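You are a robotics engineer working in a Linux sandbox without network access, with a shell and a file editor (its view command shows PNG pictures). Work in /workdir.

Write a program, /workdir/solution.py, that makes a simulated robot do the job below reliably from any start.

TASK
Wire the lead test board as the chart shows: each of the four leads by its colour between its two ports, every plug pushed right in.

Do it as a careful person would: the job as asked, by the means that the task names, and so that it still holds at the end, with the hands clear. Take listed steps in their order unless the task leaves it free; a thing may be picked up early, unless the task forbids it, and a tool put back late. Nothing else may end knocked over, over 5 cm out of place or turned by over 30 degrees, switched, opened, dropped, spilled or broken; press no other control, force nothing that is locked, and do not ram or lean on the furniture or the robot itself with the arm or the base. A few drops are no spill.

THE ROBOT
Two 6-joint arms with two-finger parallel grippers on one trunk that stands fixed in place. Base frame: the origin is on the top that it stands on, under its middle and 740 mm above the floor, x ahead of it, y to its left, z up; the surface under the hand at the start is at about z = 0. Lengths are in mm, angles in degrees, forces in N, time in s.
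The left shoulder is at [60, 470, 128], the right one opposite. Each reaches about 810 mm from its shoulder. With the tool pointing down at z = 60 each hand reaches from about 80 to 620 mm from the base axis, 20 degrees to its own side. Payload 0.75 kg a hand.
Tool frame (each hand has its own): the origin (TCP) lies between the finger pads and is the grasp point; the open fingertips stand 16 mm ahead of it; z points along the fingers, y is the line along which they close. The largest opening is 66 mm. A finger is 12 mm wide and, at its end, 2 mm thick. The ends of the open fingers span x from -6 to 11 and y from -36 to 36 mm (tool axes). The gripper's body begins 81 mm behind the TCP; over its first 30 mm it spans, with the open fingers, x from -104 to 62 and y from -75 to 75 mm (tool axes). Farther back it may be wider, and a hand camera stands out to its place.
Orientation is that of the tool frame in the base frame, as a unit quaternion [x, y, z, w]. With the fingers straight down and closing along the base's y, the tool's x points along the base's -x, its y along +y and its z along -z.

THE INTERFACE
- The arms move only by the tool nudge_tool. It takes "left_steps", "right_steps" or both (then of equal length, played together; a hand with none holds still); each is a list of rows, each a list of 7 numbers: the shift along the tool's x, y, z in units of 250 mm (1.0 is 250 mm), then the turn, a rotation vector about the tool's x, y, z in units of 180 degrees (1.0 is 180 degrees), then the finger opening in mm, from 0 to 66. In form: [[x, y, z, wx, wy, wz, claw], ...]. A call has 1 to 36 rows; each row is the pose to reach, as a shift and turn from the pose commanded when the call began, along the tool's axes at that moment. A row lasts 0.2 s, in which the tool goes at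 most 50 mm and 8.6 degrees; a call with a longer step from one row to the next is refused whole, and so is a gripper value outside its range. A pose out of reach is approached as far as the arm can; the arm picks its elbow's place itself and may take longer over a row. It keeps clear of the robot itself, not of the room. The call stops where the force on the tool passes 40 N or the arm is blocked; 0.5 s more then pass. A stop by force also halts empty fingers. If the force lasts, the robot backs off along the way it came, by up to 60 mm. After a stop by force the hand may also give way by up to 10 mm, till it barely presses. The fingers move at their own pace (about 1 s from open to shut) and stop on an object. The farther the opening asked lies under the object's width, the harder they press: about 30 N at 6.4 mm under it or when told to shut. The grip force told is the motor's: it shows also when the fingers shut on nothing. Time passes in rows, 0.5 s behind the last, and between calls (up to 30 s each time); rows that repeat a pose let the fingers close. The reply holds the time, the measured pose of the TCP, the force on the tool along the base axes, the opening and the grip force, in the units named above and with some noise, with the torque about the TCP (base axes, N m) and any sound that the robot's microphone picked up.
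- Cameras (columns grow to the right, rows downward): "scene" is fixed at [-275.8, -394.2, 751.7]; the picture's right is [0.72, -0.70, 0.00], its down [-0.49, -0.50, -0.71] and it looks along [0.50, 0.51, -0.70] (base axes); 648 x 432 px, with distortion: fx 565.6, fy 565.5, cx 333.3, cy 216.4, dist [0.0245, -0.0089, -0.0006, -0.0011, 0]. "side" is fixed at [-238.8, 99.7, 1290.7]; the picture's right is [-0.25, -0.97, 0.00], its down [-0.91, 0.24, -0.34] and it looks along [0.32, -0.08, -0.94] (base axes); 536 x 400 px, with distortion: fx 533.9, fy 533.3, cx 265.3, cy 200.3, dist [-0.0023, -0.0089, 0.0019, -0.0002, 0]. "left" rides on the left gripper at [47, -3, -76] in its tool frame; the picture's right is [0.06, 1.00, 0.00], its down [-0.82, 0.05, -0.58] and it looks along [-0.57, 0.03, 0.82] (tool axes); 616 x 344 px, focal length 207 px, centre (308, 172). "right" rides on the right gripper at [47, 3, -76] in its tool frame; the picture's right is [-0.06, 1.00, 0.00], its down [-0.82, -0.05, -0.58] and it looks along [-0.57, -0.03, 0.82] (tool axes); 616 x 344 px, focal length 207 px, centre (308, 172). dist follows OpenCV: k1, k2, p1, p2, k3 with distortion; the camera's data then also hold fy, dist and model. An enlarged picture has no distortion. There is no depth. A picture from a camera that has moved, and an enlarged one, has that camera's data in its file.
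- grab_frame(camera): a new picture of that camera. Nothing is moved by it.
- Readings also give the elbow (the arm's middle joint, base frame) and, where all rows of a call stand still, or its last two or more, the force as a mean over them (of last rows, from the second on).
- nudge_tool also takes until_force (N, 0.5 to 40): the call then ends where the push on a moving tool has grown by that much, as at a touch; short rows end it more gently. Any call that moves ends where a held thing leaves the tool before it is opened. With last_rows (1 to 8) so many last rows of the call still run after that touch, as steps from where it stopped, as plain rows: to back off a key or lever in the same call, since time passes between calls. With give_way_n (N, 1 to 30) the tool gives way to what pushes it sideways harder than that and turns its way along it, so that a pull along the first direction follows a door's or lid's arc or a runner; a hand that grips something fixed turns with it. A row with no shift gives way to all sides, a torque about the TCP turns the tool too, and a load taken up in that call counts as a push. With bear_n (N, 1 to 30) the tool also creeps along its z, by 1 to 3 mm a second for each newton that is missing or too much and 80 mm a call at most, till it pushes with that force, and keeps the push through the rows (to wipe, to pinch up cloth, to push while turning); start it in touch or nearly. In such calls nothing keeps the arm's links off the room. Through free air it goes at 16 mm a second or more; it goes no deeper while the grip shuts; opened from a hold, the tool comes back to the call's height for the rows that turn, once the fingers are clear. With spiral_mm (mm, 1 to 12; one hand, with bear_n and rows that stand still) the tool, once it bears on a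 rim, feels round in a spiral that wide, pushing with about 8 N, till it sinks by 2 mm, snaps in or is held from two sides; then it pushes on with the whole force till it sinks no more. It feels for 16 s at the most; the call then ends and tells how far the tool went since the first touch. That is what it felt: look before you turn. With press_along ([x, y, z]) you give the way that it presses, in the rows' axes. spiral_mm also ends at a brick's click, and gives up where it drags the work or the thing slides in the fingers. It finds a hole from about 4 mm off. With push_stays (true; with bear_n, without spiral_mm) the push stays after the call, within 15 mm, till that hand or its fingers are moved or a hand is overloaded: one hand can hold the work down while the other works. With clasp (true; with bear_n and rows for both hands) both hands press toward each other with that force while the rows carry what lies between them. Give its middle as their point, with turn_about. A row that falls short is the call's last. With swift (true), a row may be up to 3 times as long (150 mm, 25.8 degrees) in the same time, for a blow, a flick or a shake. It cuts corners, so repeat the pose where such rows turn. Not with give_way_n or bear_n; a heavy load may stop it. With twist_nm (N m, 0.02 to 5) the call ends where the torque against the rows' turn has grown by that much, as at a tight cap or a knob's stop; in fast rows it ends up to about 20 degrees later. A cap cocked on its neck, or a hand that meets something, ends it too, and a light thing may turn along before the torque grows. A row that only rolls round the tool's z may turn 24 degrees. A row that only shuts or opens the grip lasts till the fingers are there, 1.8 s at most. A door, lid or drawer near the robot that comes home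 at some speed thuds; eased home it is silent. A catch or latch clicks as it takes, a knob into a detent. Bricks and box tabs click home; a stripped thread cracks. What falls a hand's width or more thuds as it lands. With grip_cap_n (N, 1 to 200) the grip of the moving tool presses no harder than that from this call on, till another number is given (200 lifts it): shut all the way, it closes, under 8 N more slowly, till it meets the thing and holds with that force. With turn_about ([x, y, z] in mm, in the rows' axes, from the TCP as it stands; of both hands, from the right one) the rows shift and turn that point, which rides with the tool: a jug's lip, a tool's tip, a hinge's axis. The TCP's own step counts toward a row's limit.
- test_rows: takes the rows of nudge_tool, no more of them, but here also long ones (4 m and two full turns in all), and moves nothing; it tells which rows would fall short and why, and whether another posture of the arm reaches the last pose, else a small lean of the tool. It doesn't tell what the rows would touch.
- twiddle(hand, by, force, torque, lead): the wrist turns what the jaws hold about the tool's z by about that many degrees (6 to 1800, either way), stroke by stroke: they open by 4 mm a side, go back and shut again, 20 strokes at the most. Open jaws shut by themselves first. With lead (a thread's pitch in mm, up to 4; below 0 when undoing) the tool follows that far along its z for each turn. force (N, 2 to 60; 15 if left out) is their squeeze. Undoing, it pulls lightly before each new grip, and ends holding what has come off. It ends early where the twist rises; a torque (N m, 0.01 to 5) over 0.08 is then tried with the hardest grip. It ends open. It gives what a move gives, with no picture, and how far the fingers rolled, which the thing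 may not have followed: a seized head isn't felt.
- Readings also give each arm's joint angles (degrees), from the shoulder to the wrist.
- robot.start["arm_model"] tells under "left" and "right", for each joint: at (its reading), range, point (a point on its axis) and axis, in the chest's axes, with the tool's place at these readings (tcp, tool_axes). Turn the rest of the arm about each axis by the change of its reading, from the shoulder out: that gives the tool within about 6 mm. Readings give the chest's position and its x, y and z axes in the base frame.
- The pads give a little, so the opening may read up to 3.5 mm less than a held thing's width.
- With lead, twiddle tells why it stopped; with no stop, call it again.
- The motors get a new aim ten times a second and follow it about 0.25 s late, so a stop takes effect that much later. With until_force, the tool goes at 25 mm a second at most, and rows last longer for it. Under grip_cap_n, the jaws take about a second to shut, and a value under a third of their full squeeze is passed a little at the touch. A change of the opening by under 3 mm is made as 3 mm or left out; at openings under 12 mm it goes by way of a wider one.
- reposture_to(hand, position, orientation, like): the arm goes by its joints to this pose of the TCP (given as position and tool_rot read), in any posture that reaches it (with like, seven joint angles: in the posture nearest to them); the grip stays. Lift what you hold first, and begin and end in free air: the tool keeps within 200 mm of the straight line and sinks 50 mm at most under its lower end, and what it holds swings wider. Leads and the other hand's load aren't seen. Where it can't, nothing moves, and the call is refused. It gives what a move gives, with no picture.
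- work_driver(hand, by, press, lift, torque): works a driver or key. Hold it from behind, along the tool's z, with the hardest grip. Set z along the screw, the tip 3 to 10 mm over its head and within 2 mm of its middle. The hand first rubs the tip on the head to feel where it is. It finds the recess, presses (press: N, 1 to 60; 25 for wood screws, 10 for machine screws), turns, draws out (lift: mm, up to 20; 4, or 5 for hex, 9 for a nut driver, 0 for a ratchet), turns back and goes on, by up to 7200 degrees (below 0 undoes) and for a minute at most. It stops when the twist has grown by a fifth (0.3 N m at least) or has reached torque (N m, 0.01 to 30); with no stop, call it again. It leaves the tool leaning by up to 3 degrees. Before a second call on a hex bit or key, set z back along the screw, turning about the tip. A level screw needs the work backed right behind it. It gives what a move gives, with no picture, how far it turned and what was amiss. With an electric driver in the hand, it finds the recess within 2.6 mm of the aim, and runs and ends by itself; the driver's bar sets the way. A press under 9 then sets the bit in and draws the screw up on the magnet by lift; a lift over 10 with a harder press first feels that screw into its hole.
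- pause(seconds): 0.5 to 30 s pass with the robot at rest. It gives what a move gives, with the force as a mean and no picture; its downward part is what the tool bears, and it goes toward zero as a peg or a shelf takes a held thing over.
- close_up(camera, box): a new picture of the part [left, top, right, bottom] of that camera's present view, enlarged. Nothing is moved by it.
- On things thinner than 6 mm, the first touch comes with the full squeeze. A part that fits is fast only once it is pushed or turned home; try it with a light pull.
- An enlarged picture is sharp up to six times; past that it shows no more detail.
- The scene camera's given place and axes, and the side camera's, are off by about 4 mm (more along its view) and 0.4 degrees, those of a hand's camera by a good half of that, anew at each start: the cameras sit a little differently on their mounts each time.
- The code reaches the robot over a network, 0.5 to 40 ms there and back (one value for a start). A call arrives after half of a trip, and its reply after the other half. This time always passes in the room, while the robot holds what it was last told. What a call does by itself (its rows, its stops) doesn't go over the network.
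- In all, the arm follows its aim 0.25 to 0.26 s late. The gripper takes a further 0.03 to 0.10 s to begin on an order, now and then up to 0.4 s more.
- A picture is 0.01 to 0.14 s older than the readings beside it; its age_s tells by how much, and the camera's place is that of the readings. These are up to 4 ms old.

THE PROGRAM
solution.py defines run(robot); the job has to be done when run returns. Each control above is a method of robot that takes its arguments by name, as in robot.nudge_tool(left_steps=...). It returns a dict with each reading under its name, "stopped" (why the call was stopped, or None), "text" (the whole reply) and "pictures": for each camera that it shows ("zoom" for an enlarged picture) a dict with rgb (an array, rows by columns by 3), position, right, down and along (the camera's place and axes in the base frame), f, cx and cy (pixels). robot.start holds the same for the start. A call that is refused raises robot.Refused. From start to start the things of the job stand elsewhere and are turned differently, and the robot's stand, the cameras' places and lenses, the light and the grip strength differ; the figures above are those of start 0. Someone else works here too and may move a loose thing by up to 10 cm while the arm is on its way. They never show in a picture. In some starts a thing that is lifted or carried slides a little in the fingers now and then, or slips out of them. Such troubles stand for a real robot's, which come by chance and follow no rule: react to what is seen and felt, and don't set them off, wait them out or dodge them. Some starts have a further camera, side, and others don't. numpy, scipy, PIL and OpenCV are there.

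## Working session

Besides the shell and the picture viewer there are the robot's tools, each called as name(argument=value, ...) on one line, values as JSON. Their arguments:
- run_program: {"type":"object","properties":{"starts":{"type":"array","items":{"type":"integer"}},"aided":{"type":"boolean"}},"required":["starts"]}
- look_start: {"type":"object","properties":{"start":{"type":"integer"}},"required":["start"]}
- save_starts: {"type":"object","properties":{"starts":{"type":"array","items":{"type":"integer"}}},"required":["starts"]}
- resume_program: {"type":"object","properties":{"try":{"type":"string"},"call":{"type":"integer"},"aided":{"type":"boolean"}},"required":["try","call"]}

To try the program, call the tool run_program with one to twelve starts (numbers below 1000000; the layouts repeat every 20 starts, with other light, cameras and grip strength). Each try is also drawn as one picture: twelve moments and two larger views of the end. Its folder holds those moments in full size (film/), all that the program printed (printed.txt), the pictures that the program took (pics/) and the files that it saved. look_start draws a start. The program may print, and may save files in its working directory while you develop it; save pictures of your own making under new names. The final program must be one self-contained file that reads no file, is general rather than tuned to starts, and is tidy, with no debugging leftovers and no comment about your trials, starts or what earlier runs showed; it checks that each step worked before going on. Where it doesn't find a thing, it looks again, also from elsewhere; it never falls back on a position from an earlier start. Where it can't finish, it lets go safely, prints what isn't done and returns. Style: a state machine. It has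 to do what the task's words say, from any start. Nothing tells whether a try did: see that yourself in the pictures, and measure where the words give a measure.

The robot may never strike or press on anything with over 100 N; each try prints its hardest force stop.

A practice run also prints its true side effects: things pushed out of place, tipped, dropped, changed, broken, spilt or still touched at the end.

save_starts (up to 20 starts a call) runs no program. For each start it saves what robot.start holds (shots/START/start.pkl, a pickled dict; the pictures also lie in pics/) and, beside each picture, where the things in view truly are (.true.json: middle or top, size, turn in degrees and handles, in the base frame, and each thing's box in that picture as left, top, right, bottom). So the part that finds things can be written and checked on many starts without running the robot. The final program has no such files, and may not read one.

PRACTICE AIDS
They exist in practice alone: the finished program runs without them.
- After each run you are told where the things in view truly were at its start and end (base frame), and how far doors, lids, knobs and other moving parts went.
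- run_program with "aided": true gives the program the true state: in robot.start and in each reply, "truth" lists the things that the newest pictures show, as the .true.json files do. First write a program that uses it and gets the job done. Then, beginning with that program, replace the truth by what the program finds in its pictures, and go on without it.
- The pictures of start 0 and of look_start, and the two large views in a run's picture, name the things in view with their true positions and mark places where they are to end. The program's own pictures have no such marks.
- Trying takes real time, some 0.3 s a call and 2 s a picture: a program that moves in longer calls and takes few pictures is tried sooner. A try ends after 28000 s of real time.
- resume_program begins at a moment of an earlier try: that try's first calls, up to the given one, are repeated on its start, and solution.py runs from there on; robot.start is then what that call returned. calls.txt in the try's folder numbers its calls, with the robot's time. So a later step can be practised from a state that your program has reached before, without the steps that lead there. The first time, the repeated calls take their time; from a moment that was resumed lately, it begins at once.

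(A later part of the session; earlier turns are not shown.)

View /workdir/v/a.png

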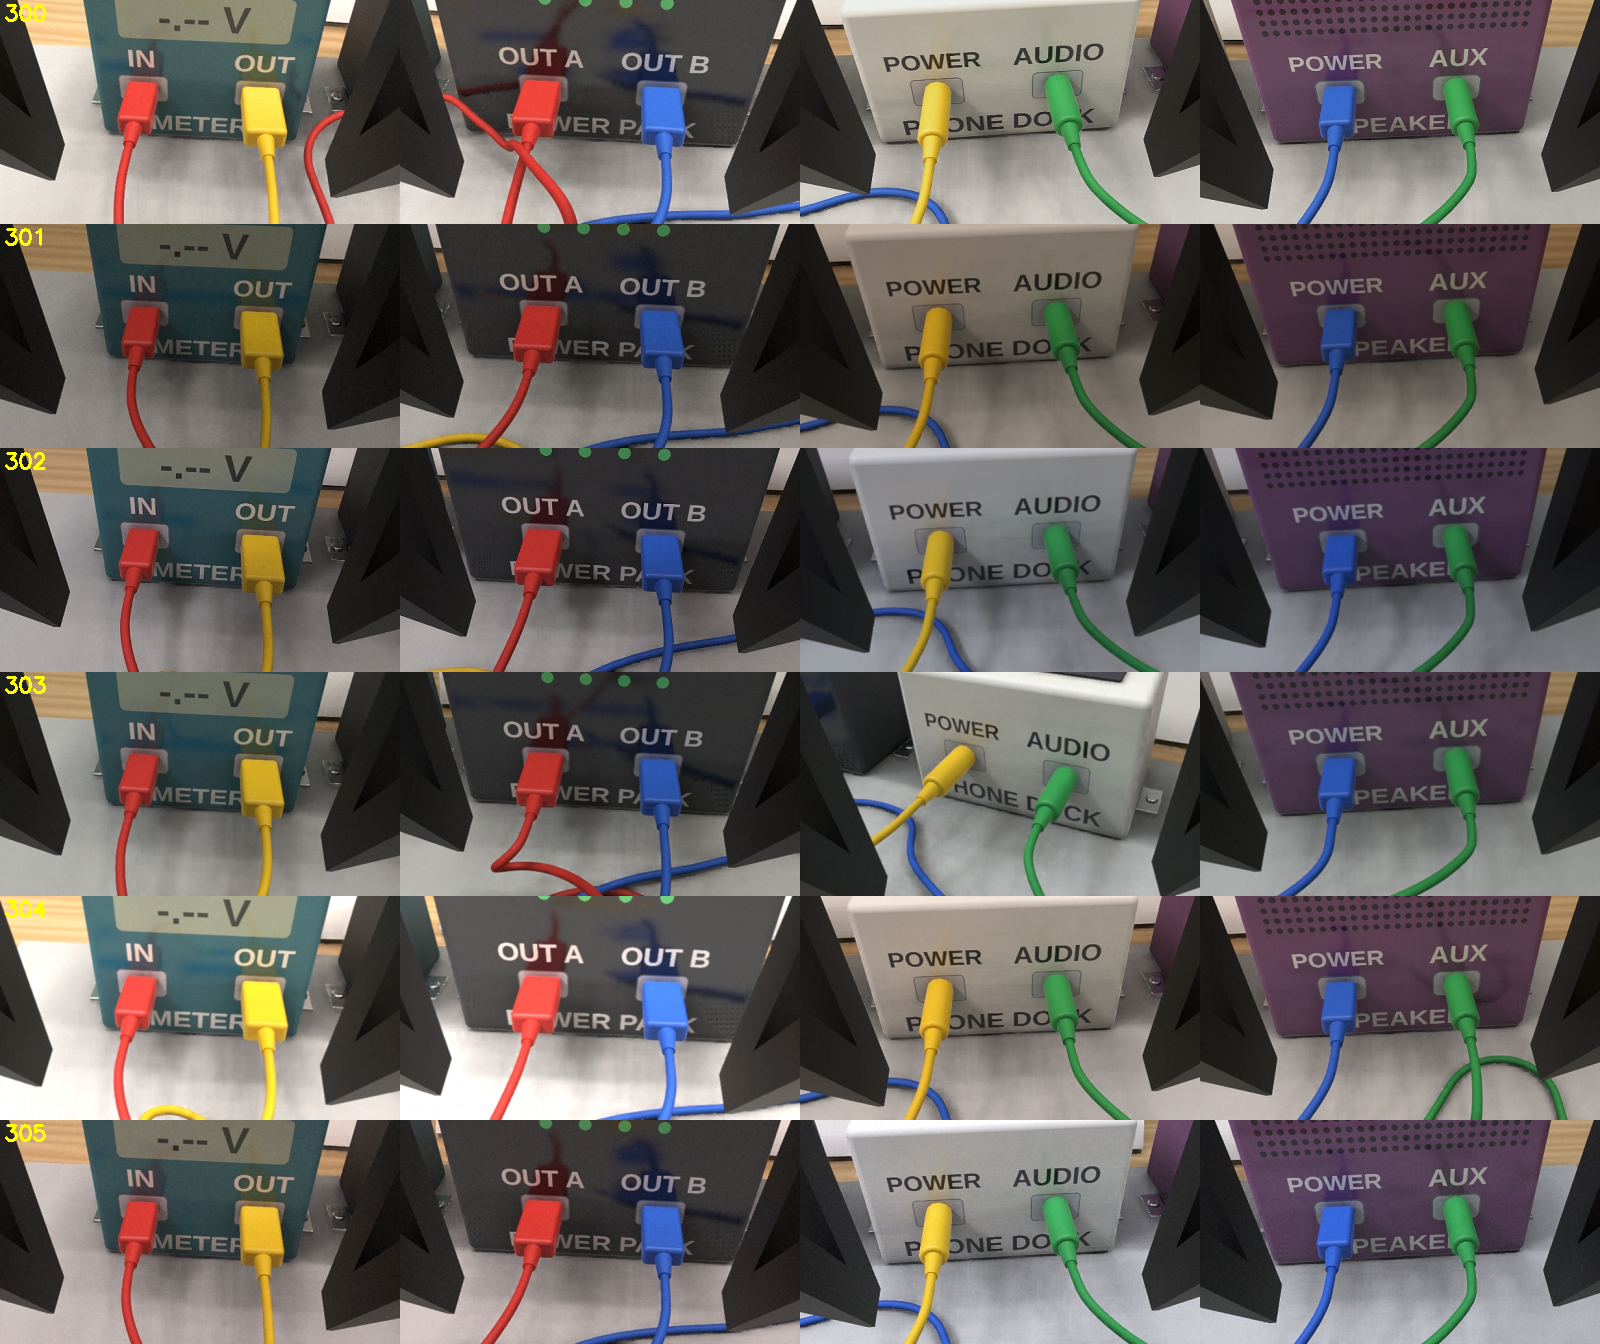

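View /workdir/v/b.png

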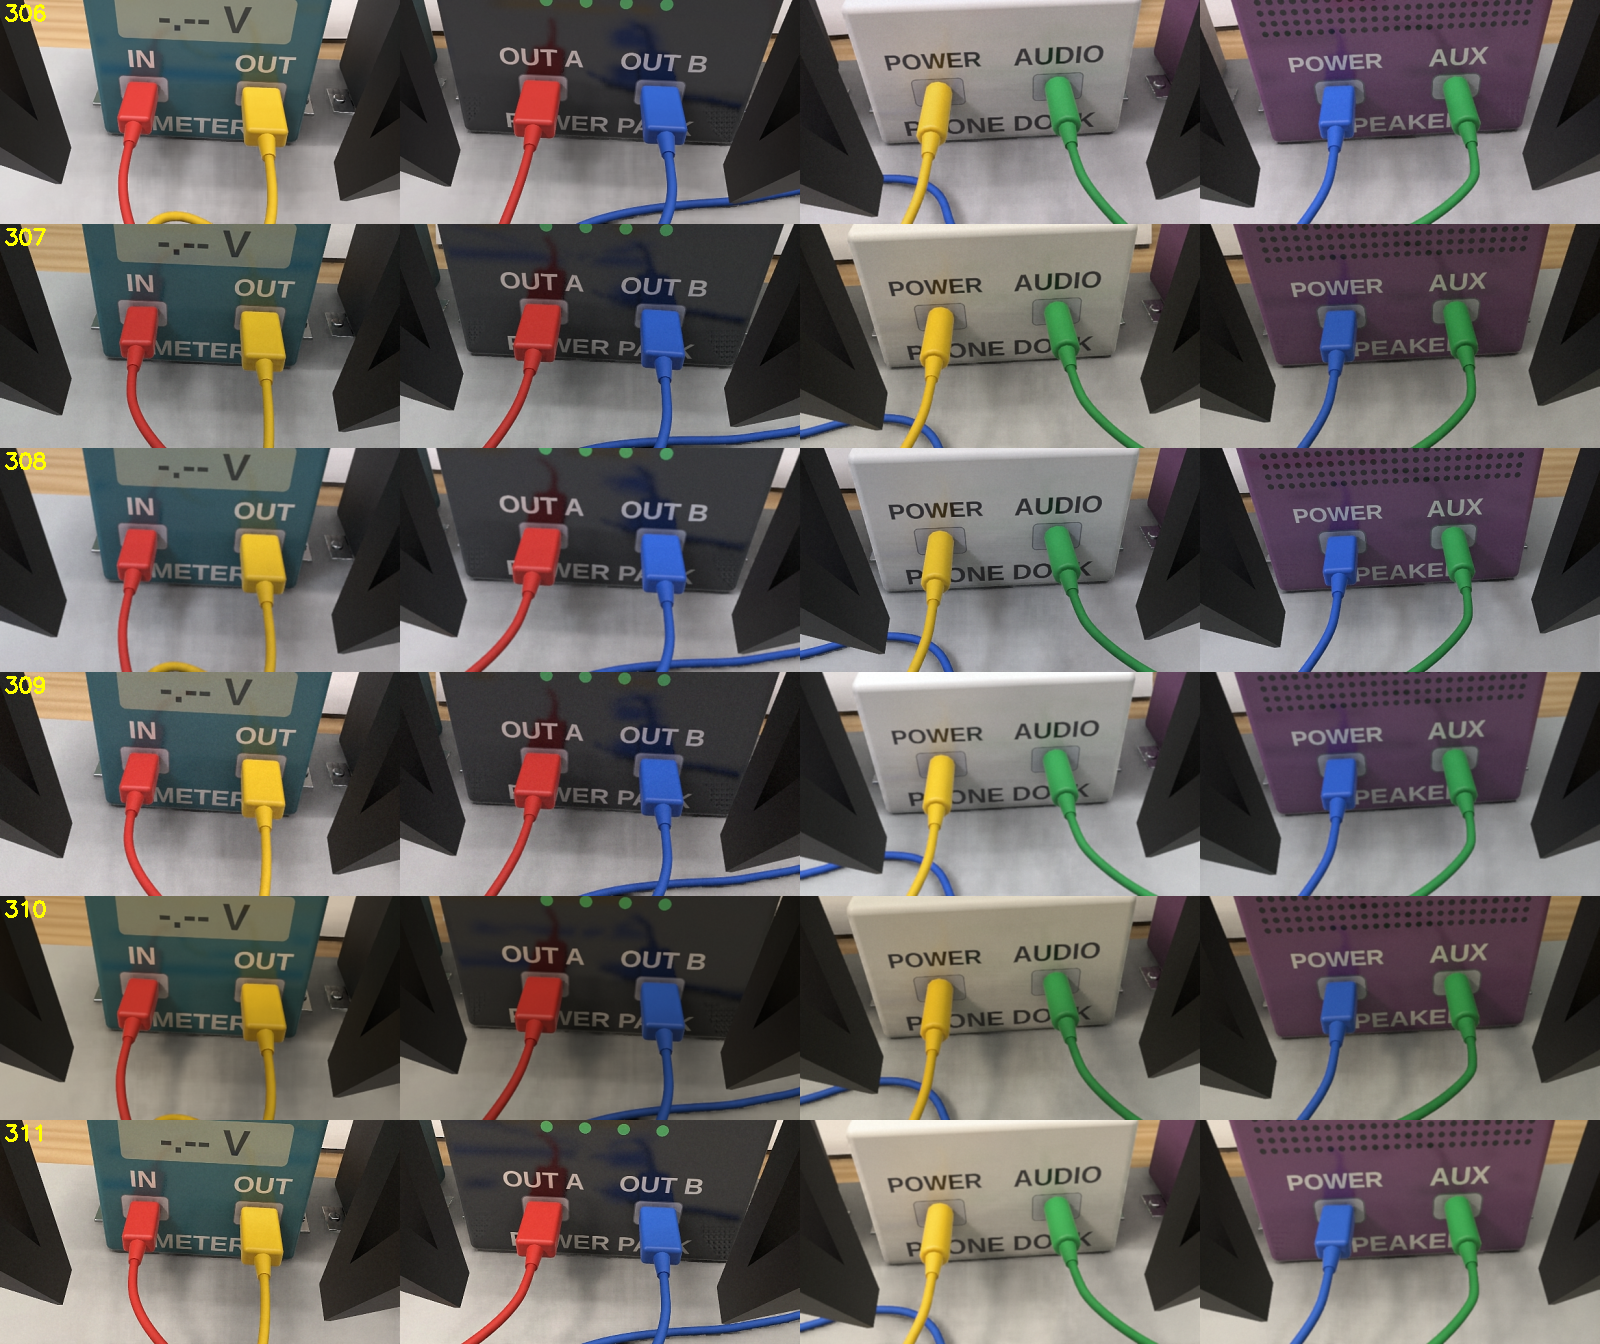

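run_program(starts=[312,313,314,315,316,317,318,319,4329,51200,77747,913504])

```text
start 312: the program ran to its end; ended at 510 s after 375 calls; force stops 0; side effects: none; picture: runs/031_start312/film.png
truly, at the start (base frame, mm): red lead middle [232.0, -114.0, 10.0]; red wide plug middle [210.0, 29.0, 13.0], turned 0.0 degrees; red narrow plug middle [254.0, 30.0, 13.0], turned 0.0 degrees; yellow lead middle [232.0, 314.0, 10.0]; yellow wide plug middle [210.0, 170.0, 13.0], turned -180.0 degrees; yellow barrel plug middle [254.0, 170.0, 14.0], turned -180.0 degrees; blue lead middle [328.0, 313.0, 10.0]; blue wide plug middle [306.0, 170.0, 13.0], turned -180.0 degrees; blue narrow plug middle [350.0, 169.0, 13.0], turned 180.0 degrees; green lead middle [328.0, -114.0, 10.0]; green jack plug middle [306.0, 32.0, 14.0], turned 0.0 degrees; green jack plug middle [350.0, 32.0, 14.0], turned 0.0 degrees; lead test board middle [340.0, 99.0, 69.0], turned -90.0 degrees; blue polishing cloth middle [409.0, 624.0, 18.0], its own corners [[349.0, 697.0, 9.0], [387.0, 615.0, 1.0], [396.0, 569.0, 4.0], [462.0, 704.0, 1.0]], 26% lying open; wiring chart middle [643.0, 148.0, 133.0], turned -91.0 degrees
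truly, at the end (base frame, mm): red lead middle [334.0, 235.0, 23.0]; red wide plug middle [395.0, 216.0, 41.0], turned -90.0 degrees; red narrow plug middle [396.0, 371.0, 40.0], turned -90.0 degrees; yellow lead middle [334.0, 218.0, 26.0]; yellow wide plug middle [395.0, 317.0, 40.0], turned -89.0 degrees; yellow barrel plug middle [395.0, 46.0, 40.0], turned -91.0 degrees; blue lead middle [349.0, 62.0, 20.0]; blue wide plug middle [395.0, 162.0, 40.0], turned -90.0 degrees; blue narrow plug middle [396.0, -119.0, 40.0], turned -90.0 degrees; green lead middle [323.0, -131.0, 23.0]; green jack plug middle [399.0, -8.0, 40.0], turned -90.0 degrees; green jack plug middle [399.0, -172.0, 40.0], turned -91.0 degrees; blue polishing cloth middle [409.0, 624.0, 18.0], its own corners [[349.0, 697.0, 9.0], [387.0, 615.0, 1.0], [396.0, 569.0, 4.0], [462.0, 704.0, 1.0]], 26% lying open; purple t-shirt middle [468.0, -468.0, 44.0], its own corners (two of the hem, then the upper outer ends) [[562.0, -460.0, 4.0], [458.0, -487.0, 2.0], [549.0, -339.0, 12.0], [537.0, -527.0, 1.0]], the middle of its top edge [358.0, -436.0, 4.0], 12% lying open; lead test board middle [341.0, 99.0, 69.0], turned -90.0 degrees
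All eight plugs are in as the chart shows.

start 313: the program ran to its end; ended at 571 s after 443 calls; force stops 0; side effects: none; picture: runs/031_start313/film.png
truly, at the start (base frame, mm): red lead middle [212.0, -239.0, 10.0]; red wide plug middle [195.0, -95.0, 13.0], turned -2.0 degrees; red narrow plug middle [239.0, -96.0, 13.0], turned -2.0 degrees; yellow lead middle [227.0, 189.0, 10.0]; yellow wide plug middle [200.0, 46.0, 13.0], turned 178.0 degrees; yellow barrel plug middle [244.0, 44.0, 14.0], turned 178.0 degrees; blue lead middle [323.0, 185.0, 10.0]; blue wide plug middle [296.0, 43.0, 13.0], turned 178.0 degrees; blue narrow plug middle [340.0, 40.0, 13.0], turned 178.0 degrees; green lead middle [308.0, -242.0, 10.0]; green jack plug middle [291.0, -95.0, 14.0], turned -2.0 degrees; green jack plug middle [335.0, -97.0, 14.0], turned -2.0 degrees; lead test board middle [328.0, -29.0, 69.0], turned -92.0 degrees; wiring chart middle [636.0, -59.0, 133.0], turned -89.0 degrees; blue polishing cloth middle [408.0, 474.0, 18.0], its own corners [[349.0, 547.0, 9.0], [387.0, 465.0, 1.0], [396.0, 419.0, 4.0], [462.0, 554.0, 1.0]], 26% lying open
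truly, at the end (base frame, mm): red lead middle [303.0, 118.0, 22.0]; red wide plug middle [387.0, 86.0, 40.0], turned -92.0 degrees; red narrow plug middle [393.0, 241.0, 40.0], turned -94.0 degrees; yellow lead middle [320.0, 92.0, 24.0]; yellow wide plug middle [391.0, 187.0, 40.0], turned -92.0 degrees; yellow barrel plug middle [381.0, -84.0, 40.0], turned -93.0 degrees; blue lead middle [334.0, -66.0, 20.0]; blue wide plug middle [385.0, 32.0, 40.0], turned -92.0 degrees; blue narrow plug middle [376.0, -249.0, 40.0], turned -93.0 degrees; green lead middle [303.0, -259.0, 23.0]; green jack plug middle [383.0, -138.0, 40.0], turned -92.0 degrees; green jack plug middle [377.0, -303.0, 40.0], turned -92.0 degrees; blue polishing cloth middle [408.0, 474.0, 18.0], its own corners [[349.0, 547.0, 9.0], [387.0, 465.0, 1.0], [396.0, 419.0, 4.0], [462.0, 554.0, 1.0]], 26% lying open; lead test board middle [329.0, -29.0, 69.0], turned -92.0 degrees; purple t-shirt middle [469.0, -617.0, 44.0], its own corners (two of the hem, then the upper outer ends) [[562.0, -609.0, 4.0], [458.0, -636.0, 2.0], [549.0, -489.0, 12.0], [537.0, -677.0, 1.0]], the middle of its top edge [358.0, -586.0, 4.0], 12% lying open
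All eight plugs are in as the chart shows.

start 314: the program ran to its end; ended at 579 s after 434 calls; force stops 0; side effects: none; picture: runs/031_start314/film.png
truly, at the start (base frame, mm): red lead middle [219.0, -221.0, 10.0]; red wide plug middle [197.0, -78.0, 13.0], turned 0.0 degrees; red narrow plug middle [241.0, -77.0, 13.0], turned 0.0 degrees; yellow lead middle [218.0, 208.0, 10.0]; yellow wide plug middle [196.0, 63.0, 13.0], turned -180.0 degrees; yellow barrel plug middle [240.0, 63.0, 14.0], turned -180.0 degrees; blue lead middle [314.0, 207.0, 10.0]; blue wide plug middle [292.0, 64.0, 13.0], turned -180.0 degrees; blue narrow plug middle [336.0, 63.0, 13.0], turned -180.0 degrees; green lead middle [315.0, -221.0, 10.0]; green jack plug middle [293.0, -74.0, 14.0], turned 0.0 degrees; green jack plug middle [337.0, -74.0, 14.0], turned 0.0 degrees; lead test board middle [327.0, -7.0, 69.0], turned -90.0 degrees; wiring chart middle [629.0, -5.0, 133.0], turned -85.0 degrees
truly, at the end (base frame, mm): red lead middle [301.0, 132.0, 19.0]; red wide plug middle [381.0, 111.0, 39.0], turned -90.0 degrees; red narrow plug middle [382.0, 266.0, 40.0], turned -90.0 degrees; yellow lead middle [309.0, 112.0, 26.0]; yellow wide plug middle [381.0, 211.0, 40.0], turned -90.0 degrees; yellow barrel plug middle [382.0, -59.0, 40.0], turned -90.0 degrees; blue lead middle [336.0, -44.0, 20.0]; blue wide plug middle [382.0, 57.0, 40.0], turned -90.0 degrees; blue narrow plug middle [383.0, -224.0, 40.0], turned -90.0 degrees; green lead middle [306.0, -236.0, 22.0]; green jack plug middle [385.0, -114.0, 40.0], turned -89.0 degrees; green jack plug middle [386.0, -279.0, 40.0], turned -90.0 degrees; blue polishing cloth middle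 [409.0, 524.0, 18.0], its own corners [[349.0, 597.0, 9.0], [387.0, 515.0, 1.0], [396.0, 469.0, 4.0], [462.0, 604.0, 1.0]], 26% lying open; purple t-shirt middle [468.0, -568.0, 44.0], its own corners (two of the hem, then the upper outer ends) [[562.0, -560.0, 4.0], [458.0, -587.0, 2.0], [549.0, -439.0, 12.0], [537.0, -627.0, 1.0]], the middle of its top edge [358.0, -536.0, 4.0], 12% lying open; lead test board middle [327.0, -7.0, 69.0], turned -90.0 degrees
All eight plugs are in as the chart shows.

start 315: the program ran to its end; ended at 568 s after 431 calls; force stops 0; side effects: none; picture: runs/031_start315/film.png
truly, at the start (base frame, mm): red lead middle [246.0, -213.0, 10.0]; red wide plug middle [223.0, -70.0, 13.0], turned 0.0 degrees; red narrow plug middle [267.0, -69.0, 13.0], turned 0.0 degrees; yellow lead middle [244.0, 215.0, 10.0]; yellow wide plug middle [223.0, 71.0, 13.0], turned -180.0 degrees; yellow barrel plug middle [267.0, 71.0, 14.0], turned -180.0 degrees; blue lead middle [340.0, 215.0, 10.0]; blue wide plug middle [319.0, 71.0, 13.0], turned -180.0 degrees; blue narrow plug middle [363.0, 71.0, 13.0], turned -180.0 degrees; green lead middle [342.0, -213.0, 10.0]; green jack plug middle [319.0, -66.0, 14.0], turned 0.0 degrees; green jack plug middle [363.0, -66.0, 14.0], turned 0.0 degrees; lead test board middle [353.0, 1.0, 69.0], turned -90.0 degrees; wiring chart middle [635.0, 50.0, 133.0], turned -93.0 degrees; blue polishing cloth middle [409.0, 524.0, 18.0], its own corners [[349.0, 597.0, 9.0], [387.0, 515.0, 1.0], [396.0, 469.0, 4.0], [462.0, 604.0, 1.0]], 26% lying open
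truly, at the end (base frame, mm): red lead middle [329.0, 141.0, 21.0]; red wide plug middle [408.0, 118.0, 40.0], turned -90.0 degrees; red narrow plug middle [408.0, 273.0, 40.0], turned -90.0 degrees; yellow lead middle [343.0, 119.0, 23.0]; yellow wide plug middle [407.0, 219.0, 40.0], turned -89.0 degrees; yellow barrel plug middle [408.0, -52.0, 40.0], turned -90.0 degrees; blue lead middle [360.0, -36.0, 20.0]; blue wide plug middle [408.0, 65.0, 40.0], turned -90.0 degrees; blue narrow plug middle [410.0, -217.0, 40.0], turned -90.0 degrees; green lead middle [337.0, -228.0, 22.0]; green jack plug middle [412.0, -106.0, 40.0], turned -89.0 degrees; green jack plug middle [412.0, -270.0, 40.0], turned -90.0 degrees; blue polishing cloth middle [409.0, 524.0, 18.0], its own corners [[349.0, 597.0, 9.0], [387.0, 515.0, 1.0], [396.0, 469.0, 4.0], [462.0, 604.0, 1.0]], 26% lying open; purple t-shirt middle [468.0, -568.0, 44.0], its own corners (two of the hem, then the upper outer ends) [[562.0, -560.0, 4.0], [458.0, -587.0, 2.0], [549.0, -439.0, 12.0], [537.0, -627.0, 1.0]], the middle of its top edge [358.0, -536.0, 4.0], 12% lying open; lead test board middle [354.0, 1.0, 69.0], turned -90.0 degrees; wiring chart middle [635.0, 50.0, 133.0], turned -93.0 degrees
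All eight plugs are in as the chart shows.

start 316: the program ran to its end; ended at 541 s after 406 calls; force stops 0; side effects: none; picture: runs/031_start316/film.png
truly, at the start (base frame, mm): red lead middle [208.0, -227.0, 10.0]; red wide plug middle [181.0, -85.0, 13.0], turned 2.0 degrees; red narrow plug middle [225.0, -82.0, 13.0], turned 2.0 degrees; yellow lead middle [191.0, 201.0, 10.0]; yellow wide plug middle [175.0, 56.0, 13.0], turned -178.0 degrees; yellow barrel plug middle [219.0, 58.0, 14.0], turned -178.0 degrees; blue lead middle [288.0, 204.0, 10.0]; blue wide plug middle [271.0, 60.0, 13.0], turned -178.0 degrees; blue narrow plug middle [315.0, 61.0, 13.0], turned -178.0 degrees; green lead middle [304.0, -223.0, 10.0]; green jack plug middle [276.0, -78.0, 14.0], turned 2.0 degrees; green jack plug middle [320.0, -76.0, 14.0], turned 2.0 degrees; lead test board middle [308.0, -9.0, 69.0], turned -88.0 degrees; wiring chart middle [594.0, 44.0, 133.0], turned -89.0 degrees; blue polishing cloth middle [358.0, 524.0, 18.0], its own corners [[299.0, 597.0, 9.0], [337.0, 515.0, 1.0], [346.0, 469.0, 4.0], [412.0, 604.0, 1.0]], 26% lying open
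truly, at the end (base frame, mm): red lead middle [277.0, 127.0, 25.0]; red wide plug middle [358.0, 110.0, 41.0], turned -88.0 degrees; red narrow plug middle [353.0, 264.0, 40.0], turned -88.0 degrees; yellow lead middle [290.0, 113.0, 21.0]; yellow wide plug middle [354.0, 211.0, 40.0], turned -88.0 degrees; yellow barrel plug middle [365.0, -60.0, 40.0], turned -88.0 degrees; blue lead middle [317.0, -46.0, 20.0]; blue wide plug middle [360.0, 56.0, 40.0], turned -88.0 degrees; blue narrow plug middle [372.0, -225.0, 40.0], turned -88.0 degrees; green lead middle [299.0, -240.0, 23.0]; green jack plug middle [371.0, -114.0, 40.0], turned -87.0 degrees; green jack plug middle [377.0, -279.0, 40.0], turned -88.0 degrees; blue polishing cloth middle [358.0, 524.0, 18.0], its own corners [[299.0, 597.0, 9.0], [337.0, 515.0, 1.0], [346.0, 469.0, 4.0], [412.0, 604.0, 1.0]], 26% lying open; purple t-shirt middle [419.0, -567.0, 44.0], its own corners (two of the hem, then the upper outer ends) [[512.0, -559.0, 4.0], [408.0, -586.0, 2.0], [499.0, -439.0, 12.0], [487.0, -627.0, 1.0]], the middle of its top edge [308.0, -536.0, 4.0], 12% lying open; lead test board middle [309.0, -9.0, 69.0], turned -88.0 degrees
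All eight plugs are in as the chart shows.

start 317: the program ran to its end; ended at 536 s after 393 calls; force stops 0; side effects: none; picture: runs/031_start317/film.png
truly, at the start (base frame, mm): red lead middle [254.0, -158.0, 10.0]; red wide plug middle [230.0, -15.0, 13.0], turned 1.0 degrees; red narrow plug middle [274.0, -14.0, 13.0], turned 1.0 degrees; yellow lead middle [248.0, 270.0, 10.0]; yellow wide plug middle [228.0, 126.0, 13.0], turned -179.0 degrees; yellow barrel plug middle [272.0, 126.0, 14.0], turned -179.0 degrees; blue lead middle [345.0, 270.0, 10.0]; blue wide plug middle [324.0, 127.0, 13.0], turned -179.0 degrees; blue narrow plug middle [368.0, 127.0, 13.0], turned -179.0 degrees; green lead middle [350.0, -157.0, 10.0]; green jack plug middle [326.0, -11.0, 14.0], turned 1.0 degrees; green jack plug middle [370.0, -10.0, 14.0], turned 1.0 degrees; lead test board middle [359.0, 57.0, 69.0], turned -89.0 degrees; wiring chart middle [644.0, 77.0, 133.0], turned -92.0 degrees
truly, at the end (base frame, mm): red lead middle [352.0, 193.0, 23.0]; red wide plug middle [413.0, 174.0, 41.0], turned -89.0 degrees; red narrow plug middle [412.0, 329.0, 40.0], turned -89.0 degrees; yellow lead middle [349.0, 175.0, 26.0]; yellow wide plug middle [412.0, 275.0, 40.0], turned -89.0 degrees; yellow barrel plug middle [415.0, 4.0, 40.0], turned -90.0 degrees; blue lead middle [369.0, 19.0, 20.0]; blue wide plug middle [413.0, 120.0, 40.0], turned -89.0 degrees; blue narrow plug middle [418.0, -161.0, 40.0], turned -90.0 degrees; green lead middle [344.0, -174.0, 22.0]; green jack plug middle [419.0, -50.0, 40.0], turned -89.0 degrees; green jack plug middle [421.0, -215.0, 40.0], turned -90.0 degrees; blue polishing cloth middle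 [409.0, 574.0, 18.0], its own corners [[349.0, 647.0, 9.0], [387.0, 565.0, 1.0], [396.0, 519.0, 4.0], [462.0, 654.0, 1.0]], 26% lying open; purple t-shirt middle [468.0, -518.0, 44.0], its own corners (two of the hem, then the upper outer ends) [[562.0, -510.0, 4.0], [458.0, -537.0, 2.0], [549.0, -389.0, 12.0], [537.0, -577.0, 1.0]], the middle of its top edge [358.0, -486.0, 4.0], 12% lying open; lead test board middle [360.0, 57.0, 69.0], turned -89.0 degrees
All eight plugs are in as the chart shows.

start 318: the program ran to its end; ended at 566 s after 431 calls; force stops 0; side effects: none; picture: runs/031_start318/film.png
truly, at the start (base frame, mm): red lead middle [259.0, -211.0, 10.0]; red wide plug middle [234.0, -69.0, 13.0], turned 1.0 degrees; red narrow plug middle [278.0, -67.0, 13.0], turned 1.0 degrees; yellow lead middle [250.0, 217.0, 10.0]; yellow wide plug middle [231.0, 72.0, 13.0], turned -179.0 degrees; yellow barrel plug middle [275.0, 73.0, 14.0], turned -179.0 degrees; blue lead middle [346.0, 218.0, 10.0]; blue wide plug middle [327.0, 74.0, 13.0], turned -179.0 degrees; blue narrow plug middle [371.0, 74.0, 13.0], turned -179.0 degrees; green lead middle [355.0, -210.0, 10.0]; green jack plug middle [330.0, -63.0, 14.0], turned 1.0 degrees; green jack plug middle [374.0, -62.0, 14.0], turned 1.0 degrees; lead test board middle [362.0, 4.0, 69.0], turned -89.0 degrees; wiring chart middle [646.0, 1.0, 133.0], turned -88.0 degrees
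truly, at the end (base frame, mm): red lead middle [328.0, 149.0, 24.0]; red wide plug middle [415.0, 123.0, 40.0], turned -89.0 degrees; red narrow plug middle [413.0, 277.0, 40.0], turned -88.0 degrees; yellow lead middle [349.0, 126.0, 20.0]; yellow wide plug middle [413.0, 224.0, 40.0], turned -89.0 degrees; yellow barrel plug middle [419.0, -47.0, 40.0], turned -89.0 degrees; blue lead middle [372.0, -33.0, 19.0]; blue wide plug middle [416.0, 69.0, 40.0], turned -90.0 degrees; blue narrow plug middle [422.0, -212.0, 40.0], turned -89.0 degrees; green lead middle [351.0, -226.0, 23.0]; green jack plug middle [423.0, -101.0, 40.0], turned -88.0 degrees; green jack plug middle [426.0, -266.0, 40.0], turned -89.0 degrees; blue polishing cloth middle [409.0, 524.0, 18.0], its own corners [[349.0, 597.0, 9.0], [387.0, 515.0, 1.0], [396.0, 469.0, 4.0], [462.0, 604.0, 1.0]], 26% lying open; purple t-shirt middle [468.0, -568.0, 44.0], its own corners (two of the hem, then the upper outer ends) [[562.0, -560.0, 4.0], [458.0, -587.0, 2.0], [549.0, -439.0, 12.0], [537.0, -627.0, 1.0]], the middle of its top edge [358.0, -536.0, 4.0], 12% lying open; lead test board middle [363.0, 5.0, 69.0], turned -89.0 degrees
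All eight plugs are in as the chart shows.

start 319: the program ran to its end; ended at 529 s after 396 calls; force stops 0; side effects: none; picture: runs/031_start319/film.png
truly, at the start (base frame, mm): red lead middle [188.0, -216.0, 10.0]; red wide plug middle [165.0, -73.0, 13.0], turned 0.0 degrees; red narrow plug middle [209.0, -71.0, 13.0], turned 0.0 degrees; yellow lead middle [185.0, 213.0, 10.0]; yellow wide plug middle [164.0, 69.0, 13.0], turned -180.0 degrees; yellow barrel plug middle [208.0, 69.0, 14.0], turned -180.0 degrees; blue lead middle [281.0, 213.0, 10.0]; blue wide plug middle [260.0, 69.0, 13.0], turned -180.0 degrees; blue narrow plug middle [304.0, 69.0, 13.0], turned -180.0 degrees; green lead middle [284.0, -215.0, 10.0]; green jack plug middle [261.0, -68.0, 14.0], turned 0.0 degrees; green jack plug middle [305.0, -68.0, 14.0], turned 0.0 degrees; lead test board middle [294.0, -1.0, 69.0], turned -90.0 degrees; wiring chart middle [593.0, 2.0, 133.0], turned -89.0 degrees; blue polishing cloth middle [359.0, 524.0, 18.0], its own corners [[299.0, 597.0, 9.0], [337.0, 515.0, 1.0], [346.0, 469.0, 4.0], [412.0, 604.0, 1.0]], 26% lying open
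truly, at the end (base frame, mm): red lead middle [256.0, 150.0, 21.0]; red wide plug middle [349.0, 116.0, 40.0], turned -90.0 degrees; red narrow plug middle [348.0, 271.0, 40.0], turned -90.0 degrees; yellow lead middle [285.0, 116.0, 22.0]; yellow wide plug middle [348.0, 217.0, 40.0], turned -89.0 degrees; yellow barrel plug middle [350.0, -54.0, 40.0], turned -90.0 degrees; blue lead middle [300.0, -38.0, 20.0]; blue wide plug middle [349.0, 62.0, 40.0], turned -90.0 degrees; blue narrow plug middle [351.0, -219.0, 40.0], turned -90.0 degrees; green lead middle [275.0, -231.0, 23.0]; green jack plug middle [354.0, -108.0, 40.0], turned -89.0 degrees; green jack plug middle [355.0, -273.0, 40.0], turned -90.0 degrees; blue polishing cloth middle [359.0, 524.0, 18.0], its own corners [[299.0, 597.0, 9.0], [337.0, 515.0, 1.0], [346.0, 469.0, 4.0], [412.0, 604.0, 1.0]], 26% lying open; purple t-shirt middle [418.0, -568.0, 44.0], its own corners (two of the hem, then the upper outer ends) [[512.0, -560.0, 4.0], [408.0, -587.0, 2.0], [499.0, -439.0, 12.0], [487.0, -627.0, 1.0]], the middle of its top edge [308.0, -536.0, 4.0], 12% lying open; lead test board middle [295.0, -1.0, 69.0], turned -90.0 degrees
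All eight plugs are in as the chart shows.

start 4329: the program ran to its end; ended at 582 s after 438 calls; force stops 0; side effects: none; picture: runs/031_start4329/film.png
truly, at the start (base frame, mm): red lead middle [250.0, -254.0, 10.0]; red wide plug middle [229.0, -110.0, 13.0], turned -1.0 degrees; red narrow plug middle [273.0, -110.0, 13.0], turned -1.0 degrees; yellow lead middle [254.0, 175.0, 10.0]; yellow wide plug middle [231.0, 31.0, 13.0], turned 179.0 degrees; yellow barrel plug middle [275.0, 30.0, 14.0], turned 179.0 degrees; blue lead middle [351.0, 173.0, 10.0]; blue wide plug middle [327.0, 30.0, 13.0], turned 179.0 degrees; blue narrow plug middle [371.0, 29.0, 13.0], turned 179.0 degrees; green lead middle [346.0, -255.0, 10.0]; green jack plug middle [325.0, -108.0, 14.0], turned -1.0 degrees; green jack plug middle [369.0, -108.0, 14.0], turned -1.0 degrees; lead test board middle [360.0, -41.0, 69.0], turned -91.0 degrees; wiring chart middle [645.0, -35.0, 133.0], turned -90.0 degrees; blue polishing cloth middle [409.0, 474.0, 18.0], its own corners [[349.0, 547.0, 9.0], [387.0, 465.0, 1.0], [396.0, 419.0, 4.0], [462.0, 554.0, 1.0]], 26% lying open
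truly, at the end (base frame, mm): red lead middle [332.0, 102.0, 20.0]; red wide plug middle [417.0, 76.0, 41.0], turned -91.0 degrees; red narrow plug middle [419.0, 230.0, 40.0], turned -90.0 degrees; yellow lead middle [346.0, 76.0, 25.0]; yellow wide plug middle [418.0, 176.0, 40.0], turned -90.0 degrees; yellow barrel plug middle [415.0, -94.0, 40.0], turned -91.0 degrees; blue lead middle [366.0, -79.0, 20.0]; blue wide plug middle [416.0, 22.0, 40.0], turned -91.0 degrees; blue narrow plug middle [414.0, -260.0, 40.0], turned -91.0 degrees; green lead middle [340.0, -271.0, 23.0]; green jack plug middle [418.0, -149.0, 40.0], turned -90.0 degrees; green jack plug middle [416.0, -314.0, 40.0], turned -91.0 degrees; blue polishing cloth middle [409.0, 474.0, 18.0], its own corners [[349.0, 547.0, 9.0], [387.0, 465.0, 1.0], [396.0, 419.0, 4.0], [462.0, 554.0, 1.0]], 26% lying open; purple t-shirt middle [468.0, -618.0, 44.0], its own corners (two of the hem, then the upper outer ends) [[562.0, -610.0, 4.0], [458.0, -637.0, 2.0], [549.0, -489.0, 12.0], [537.0, -677.0, 1.0]], the middle of its top edge [358.0, -586.0, 4.0], 12% lying open; lead test board middle [361.0, -41.0, 69.0], turned -91.0 degrees
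All eight plugs are in as the chart shows.

start 51200: the program ran to its end; ended at 536 s after 408 calls; force stops 0; side effects: none; picture: runs/031_start51200/film.png
truly, at the start (base frame, mm): red lead middle [155.0, -214.0, 10.0]; red wide plug middle [124.0, -73.0, 13.0], turned 4.0 degrees; red narrow plug middle [168.0, -69.0, 13.0], turned 4.0 degrees; yellow lead middle [129.0, 213.0, 10.0]; yellow wide plug middle [116.0, 68.0, 13.0], turned -176.0 degrees; yellow barrel plug middle [160.0, 71.0, 14.0], turned -176.0 degrees; blue lead middle [225.0, 218.0, 10.0]; blue wide plug middle [212.0, 74.0, 13.0], turned -176.0 degrees; blue narrow plug middle [256.0, 76.0, 13.0], turned -176.0 degrees; green lead middle [251.0, -208.0, 10.0]; green jack plug middle [220.0, -63.0, 14.0], turned 4.0 degrees; green jack plug middle [264.0, -61.0, 14.0], turned 4.0 degrees; lead test board middle [250.0, 6.0, 69.0], turned -86.0 degrees; wiring chart middle [544.0, 55.0, 133.0], turned -91.0 degrees
truly, at the end (base frame, mm): red lead middle [243.0, 171.0, 29.0]; red wide plug middle [298.0, 126.0, 40.0], turned -86.0 degrees; red narrow plug middle [289.0, 281.0, 40.0], turned -86.0 degrees; yellow lead middle [224.0, 122.0, 28.0]; yellow wide plug middle [291.0, 227.0, 40.0], turned -86.0 degrees; yellow barrel plug middle [309.0, -43.0, 40.0], turned -87.0 degrees; blue lead middle [264.0, -33.0, 19.0]; blue wide plug middle [301.0, 72.0, 40.0], turned -87.0 degrees; blue narrow plug middle [319.0, -208.0, 40.0], turned -87.0 degrees; green lead middle [247.0, -226.0, 22.0]; green jack plug middle [315.0, -97.0, 40.0], turned -86.0 degrees; green jack plug middle [325.0, -262.0, 40.0], turned -87.0 degrees; blue polishing cloth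 middle [308.0, 524.0, 18.0], its own corners [[249.0, 597.0, 9.0], [287.0, 515.0, 1.0], [296.0, 469.0, 4.0], [362.0, 604.0, 1.0]], 26% lying open; purple t-shirt middle [369.0, -567.0, 44.0], its own corners (two of the hem, then the upper outer ends) [[462.0, -559.0, 4.0], [358.0, -586.0, 2.0], [449.0, -439.0, 12.0], [437.0, -627.0, 1.0]], the middle of its top edge [258.0, -536.0, 4.0], 12% lying open; lead test board middle [251.0, 6.0, 69.0], turned -86.0 degrees
All eight plugs are in as the chart shows.

start 77747: the program ran to its end; ended at 552 s after 417 calls; force stops 0; side effects: none; picture: runs/031_start77747/film.png
truly, at the start (base frame, mm): red lead middle [190.0, -202.0, 10.0]; red wide plug middle [170.0, -58.0, 13.0], turned -1.0 degrees; red narrow plug middle [214.0, -58.0, 13.0], turned -1.0 degrees; yellow lead middle [197.0, 227.0, 10.0]; yellow wide plug middle [173.0, 83.0, 13.0], turned 179.0 degrees; yellow barrel plug middle [217.0, 82.0, 14.0], turned 179.0 degrees; blue lead middle [293.0, 224.0, 10.0]; blue wide plug middle [269.0, 81.0, 13.0], turned 179.0 degrees; blue narrow plug middle [313.0, 80.0, 13.0], turned 179.0 degrees; green lead middle [286.0, -203.0, 10.0]; green jack plug middle [266.0, -56.0, 14.0], turned -1.0 degrees; green jack plug middle [310.0, -57.0, 14.0], turned -1.0 degrees; lead test board middle [301.0, 10.0, 69.0], turned -91.0 degrees; wiring chart middle [595.0, 15.0, 133.0], turned -90.0 degrees; blue polishing cloth middle [358.0, 524.0, 18.0], its own corners [[299.0, 597.0, 9.0], [337.0, 515.0, 1.0], [346.0, 469.0, 4.0], [412.0, 604.0, 1.0]], 26% lying open
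truly, at the end (base frame, mm): red lead middle [279.0, 147.0, 26.0]; red wide plug middle [359.0, 127.0, 41.0], turned -91.0 degrees; red narrow plug middle [363.0, 281.0, 40.0], turned -89.0 degrees; yellow lead middle [286.0, 133.0, 23.0]; yellow wide plug middle [361.0, 228.0, 40.0], turned -91.0 degrees; yellow barrel plug middle [357.0, -43.0, 40.0], turned -91.0 degrees; blue lead middle [307.0, -26.0, 21.0]; blue wide plug middle [358.0, 73.0, 40.0], turned -91.0 degrees; blue narrow plug middle [354.0, -208.0, 40.0], turned -91.0 degrees; green lead middle [279.0, -220.0, 23.0]; green jack plug middle [359.0, -98.0, 40.0], turned -90.0 degrees; green jack plug middle [356.0, -262.0, 40.0], turned -91.0 degrees; blue polishing cloth middle [358.0, 524.0, 18.0], its own corners [[299.0, 597.0, 9.0], [337.0, 515.0, 1.0], [346.0, 469.0, 4.0], [412.0, 604.0, 1.0]], 26% lying open; purple t-shirt middle [419.0, -567.0, 44.0], its own corners (two of the hem, then the upper outer ends) [[512.0, -559.0, 4.0], [408.0, -586.0, 2.0], [499.0, -439.0, 12.0], [487.0, -627.0, 1.0]], the middle of its top edge [308.0, -536.0, 4.0], 12% lying open; lead test board middle [303.0, 11.0, 69.0], turned -91.0 degrees
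All eight plugs are in as the chart shows.

start 913504: the program ran to its end; ended at 550 s after 415 calls; force stops 0; side effects: none; picture: runs/031_start913504/film.png
truly, at the start (base frame, mm): red lead middle [252.0, -243.0, 10.0]; red wide plug middle [233.0, -99.0, 13.0], turned -1.0 degrees; red narrow plug middle [277.0, -100.0, 13.0], turned -1.0 degrees; yellow lead middle [261.0, 185.0, 10.0]; yellow wide plug middle [236.0, 42.0, 13.0], turned 179.0 degrees; yellow barrel plug middle [280.0, 40.0, 14.0], turned 179.0 degrees; blue lead middle [358.0, 182.0, 10.0]; blue wide plug middle [332.0, 39.0, 13.0], turned 179.0 degrees; blue narrow plug middle [376.0, 38.0, 13.0], turned 179.0 degrees; green lead middle [348.0, -245.0, 10.0]; green jack plug middle [329.0, -98.0, 14.0], turned -1.0 degrees; green jack plug middle [373.0, -99.0, 14.0], turned -1.0 degrees; lead test board middle [365.0, -32.0, 69.0], turned -91.0 degrees; wiring chart middle [645.0, -35.0, 133.0], turned -90.0 degrees; blue polishing cloth middle [408.0, 474.0, 18.0], its own corners [[349.0, 547.0, 9.0], [387.0, 465.0, 1.0], [396.0, 419.0, 4.0], [462.0, 554.0, 1.0]], 26% lying open
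truly, at the end (base frame, mm): red lead middle [346.0, 108.0, 24.0]; red wide plug middle [423.0, 84.0, 41.0], turned -91.0 degrees; red narrow plug middle [427.0, 238.0, 40.0], turned -90.0 degrees; yellow lead middle [358.0, 91.0, 20.0]; yellow wide plug middle [425.0, 185.0, 40.0], turned -91.0 degrees; yellow barrel plug middle [419.0, -86.0, 40.0], turned -91.0 degrees; blue lead middle [373.0, -69.0, 20.0]; blue wide plug middle [421.0, 30.0, 40.0], turned -92.0 degrees; blue narrow plug middle [416.0, -251.0, 40.0], turned -92.0 degrees; green lead middle [343.0, -261.0, 22.0]; green jack plug middle [421.0, -140.0, 40.0], turned -91.0 degrees; green jack plug middle [418.0, -305.0, 40.0], turned -92.0 degrees; blue polishing cloth middle [408.0, 474.0, 18.0], its own corners [[349.0, 547.0, 9.0], [387.0, 465.0, 1.0], [396.0, 419.0, 4.0], [462.0, 554.0, 1.0]], 26% lying open; purple t-shirt middle [469.0, -617.0, 44.0], its own corners (two of the hem, then the upper outer ends) [[562.0, -609.0, 4.0], [458.0, -636.0, 2.0], [549.0, -489.0, 12.0], [537.0, -677.0, 1.0]], the middle of its top edge [358.0, -586.0, 4.0], 12% lying open; lead test board middle [366.0, -32.0, 69.0], turned -91.0 degrees
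All eight plugs are in as the chart shows.
```

```bash
cd /workdir; cat > dev/allzoom.py <<'EOF'
import sys,glob,cv2,numpy as np
d=glob.glob('runs/'+sys.argv[1]+'*')[0]; lo,hi=(int(sys.argv[2]),int(sys.argv[3])) if len(sys.argv)>3 else (0,9999)
z=[(int(f.split('/')[-1].split('_')[0]),f) for f in glob.glob(d+'/pics/*_zoom.png')]
z=sorted(x for x in z if lo<=x[0]<=hi); ims=[]
for n,f in z:
    im=cv2.resize(cv2.imread(f),(176,98),interpolation=cv2.INTER_AREA)[::-1,::-1].copy(); cv2.putText(im,str(n),(2,13),0,0.45,(0,255,255),1); ims.append(im)
while len(ims)%10: ims.append(ims[0]*0)
cv2.imwrite(sys.argv[4] if len(sys.argv)>4 else 'v/a.png',np.vstack([np.hstack(ims[i:i+10]) for i in range(0,len(ims),10)]))
EOF
python dev/allzoom.py 030_start309 0 9999 v/c.png
```

```text
(no output)
```

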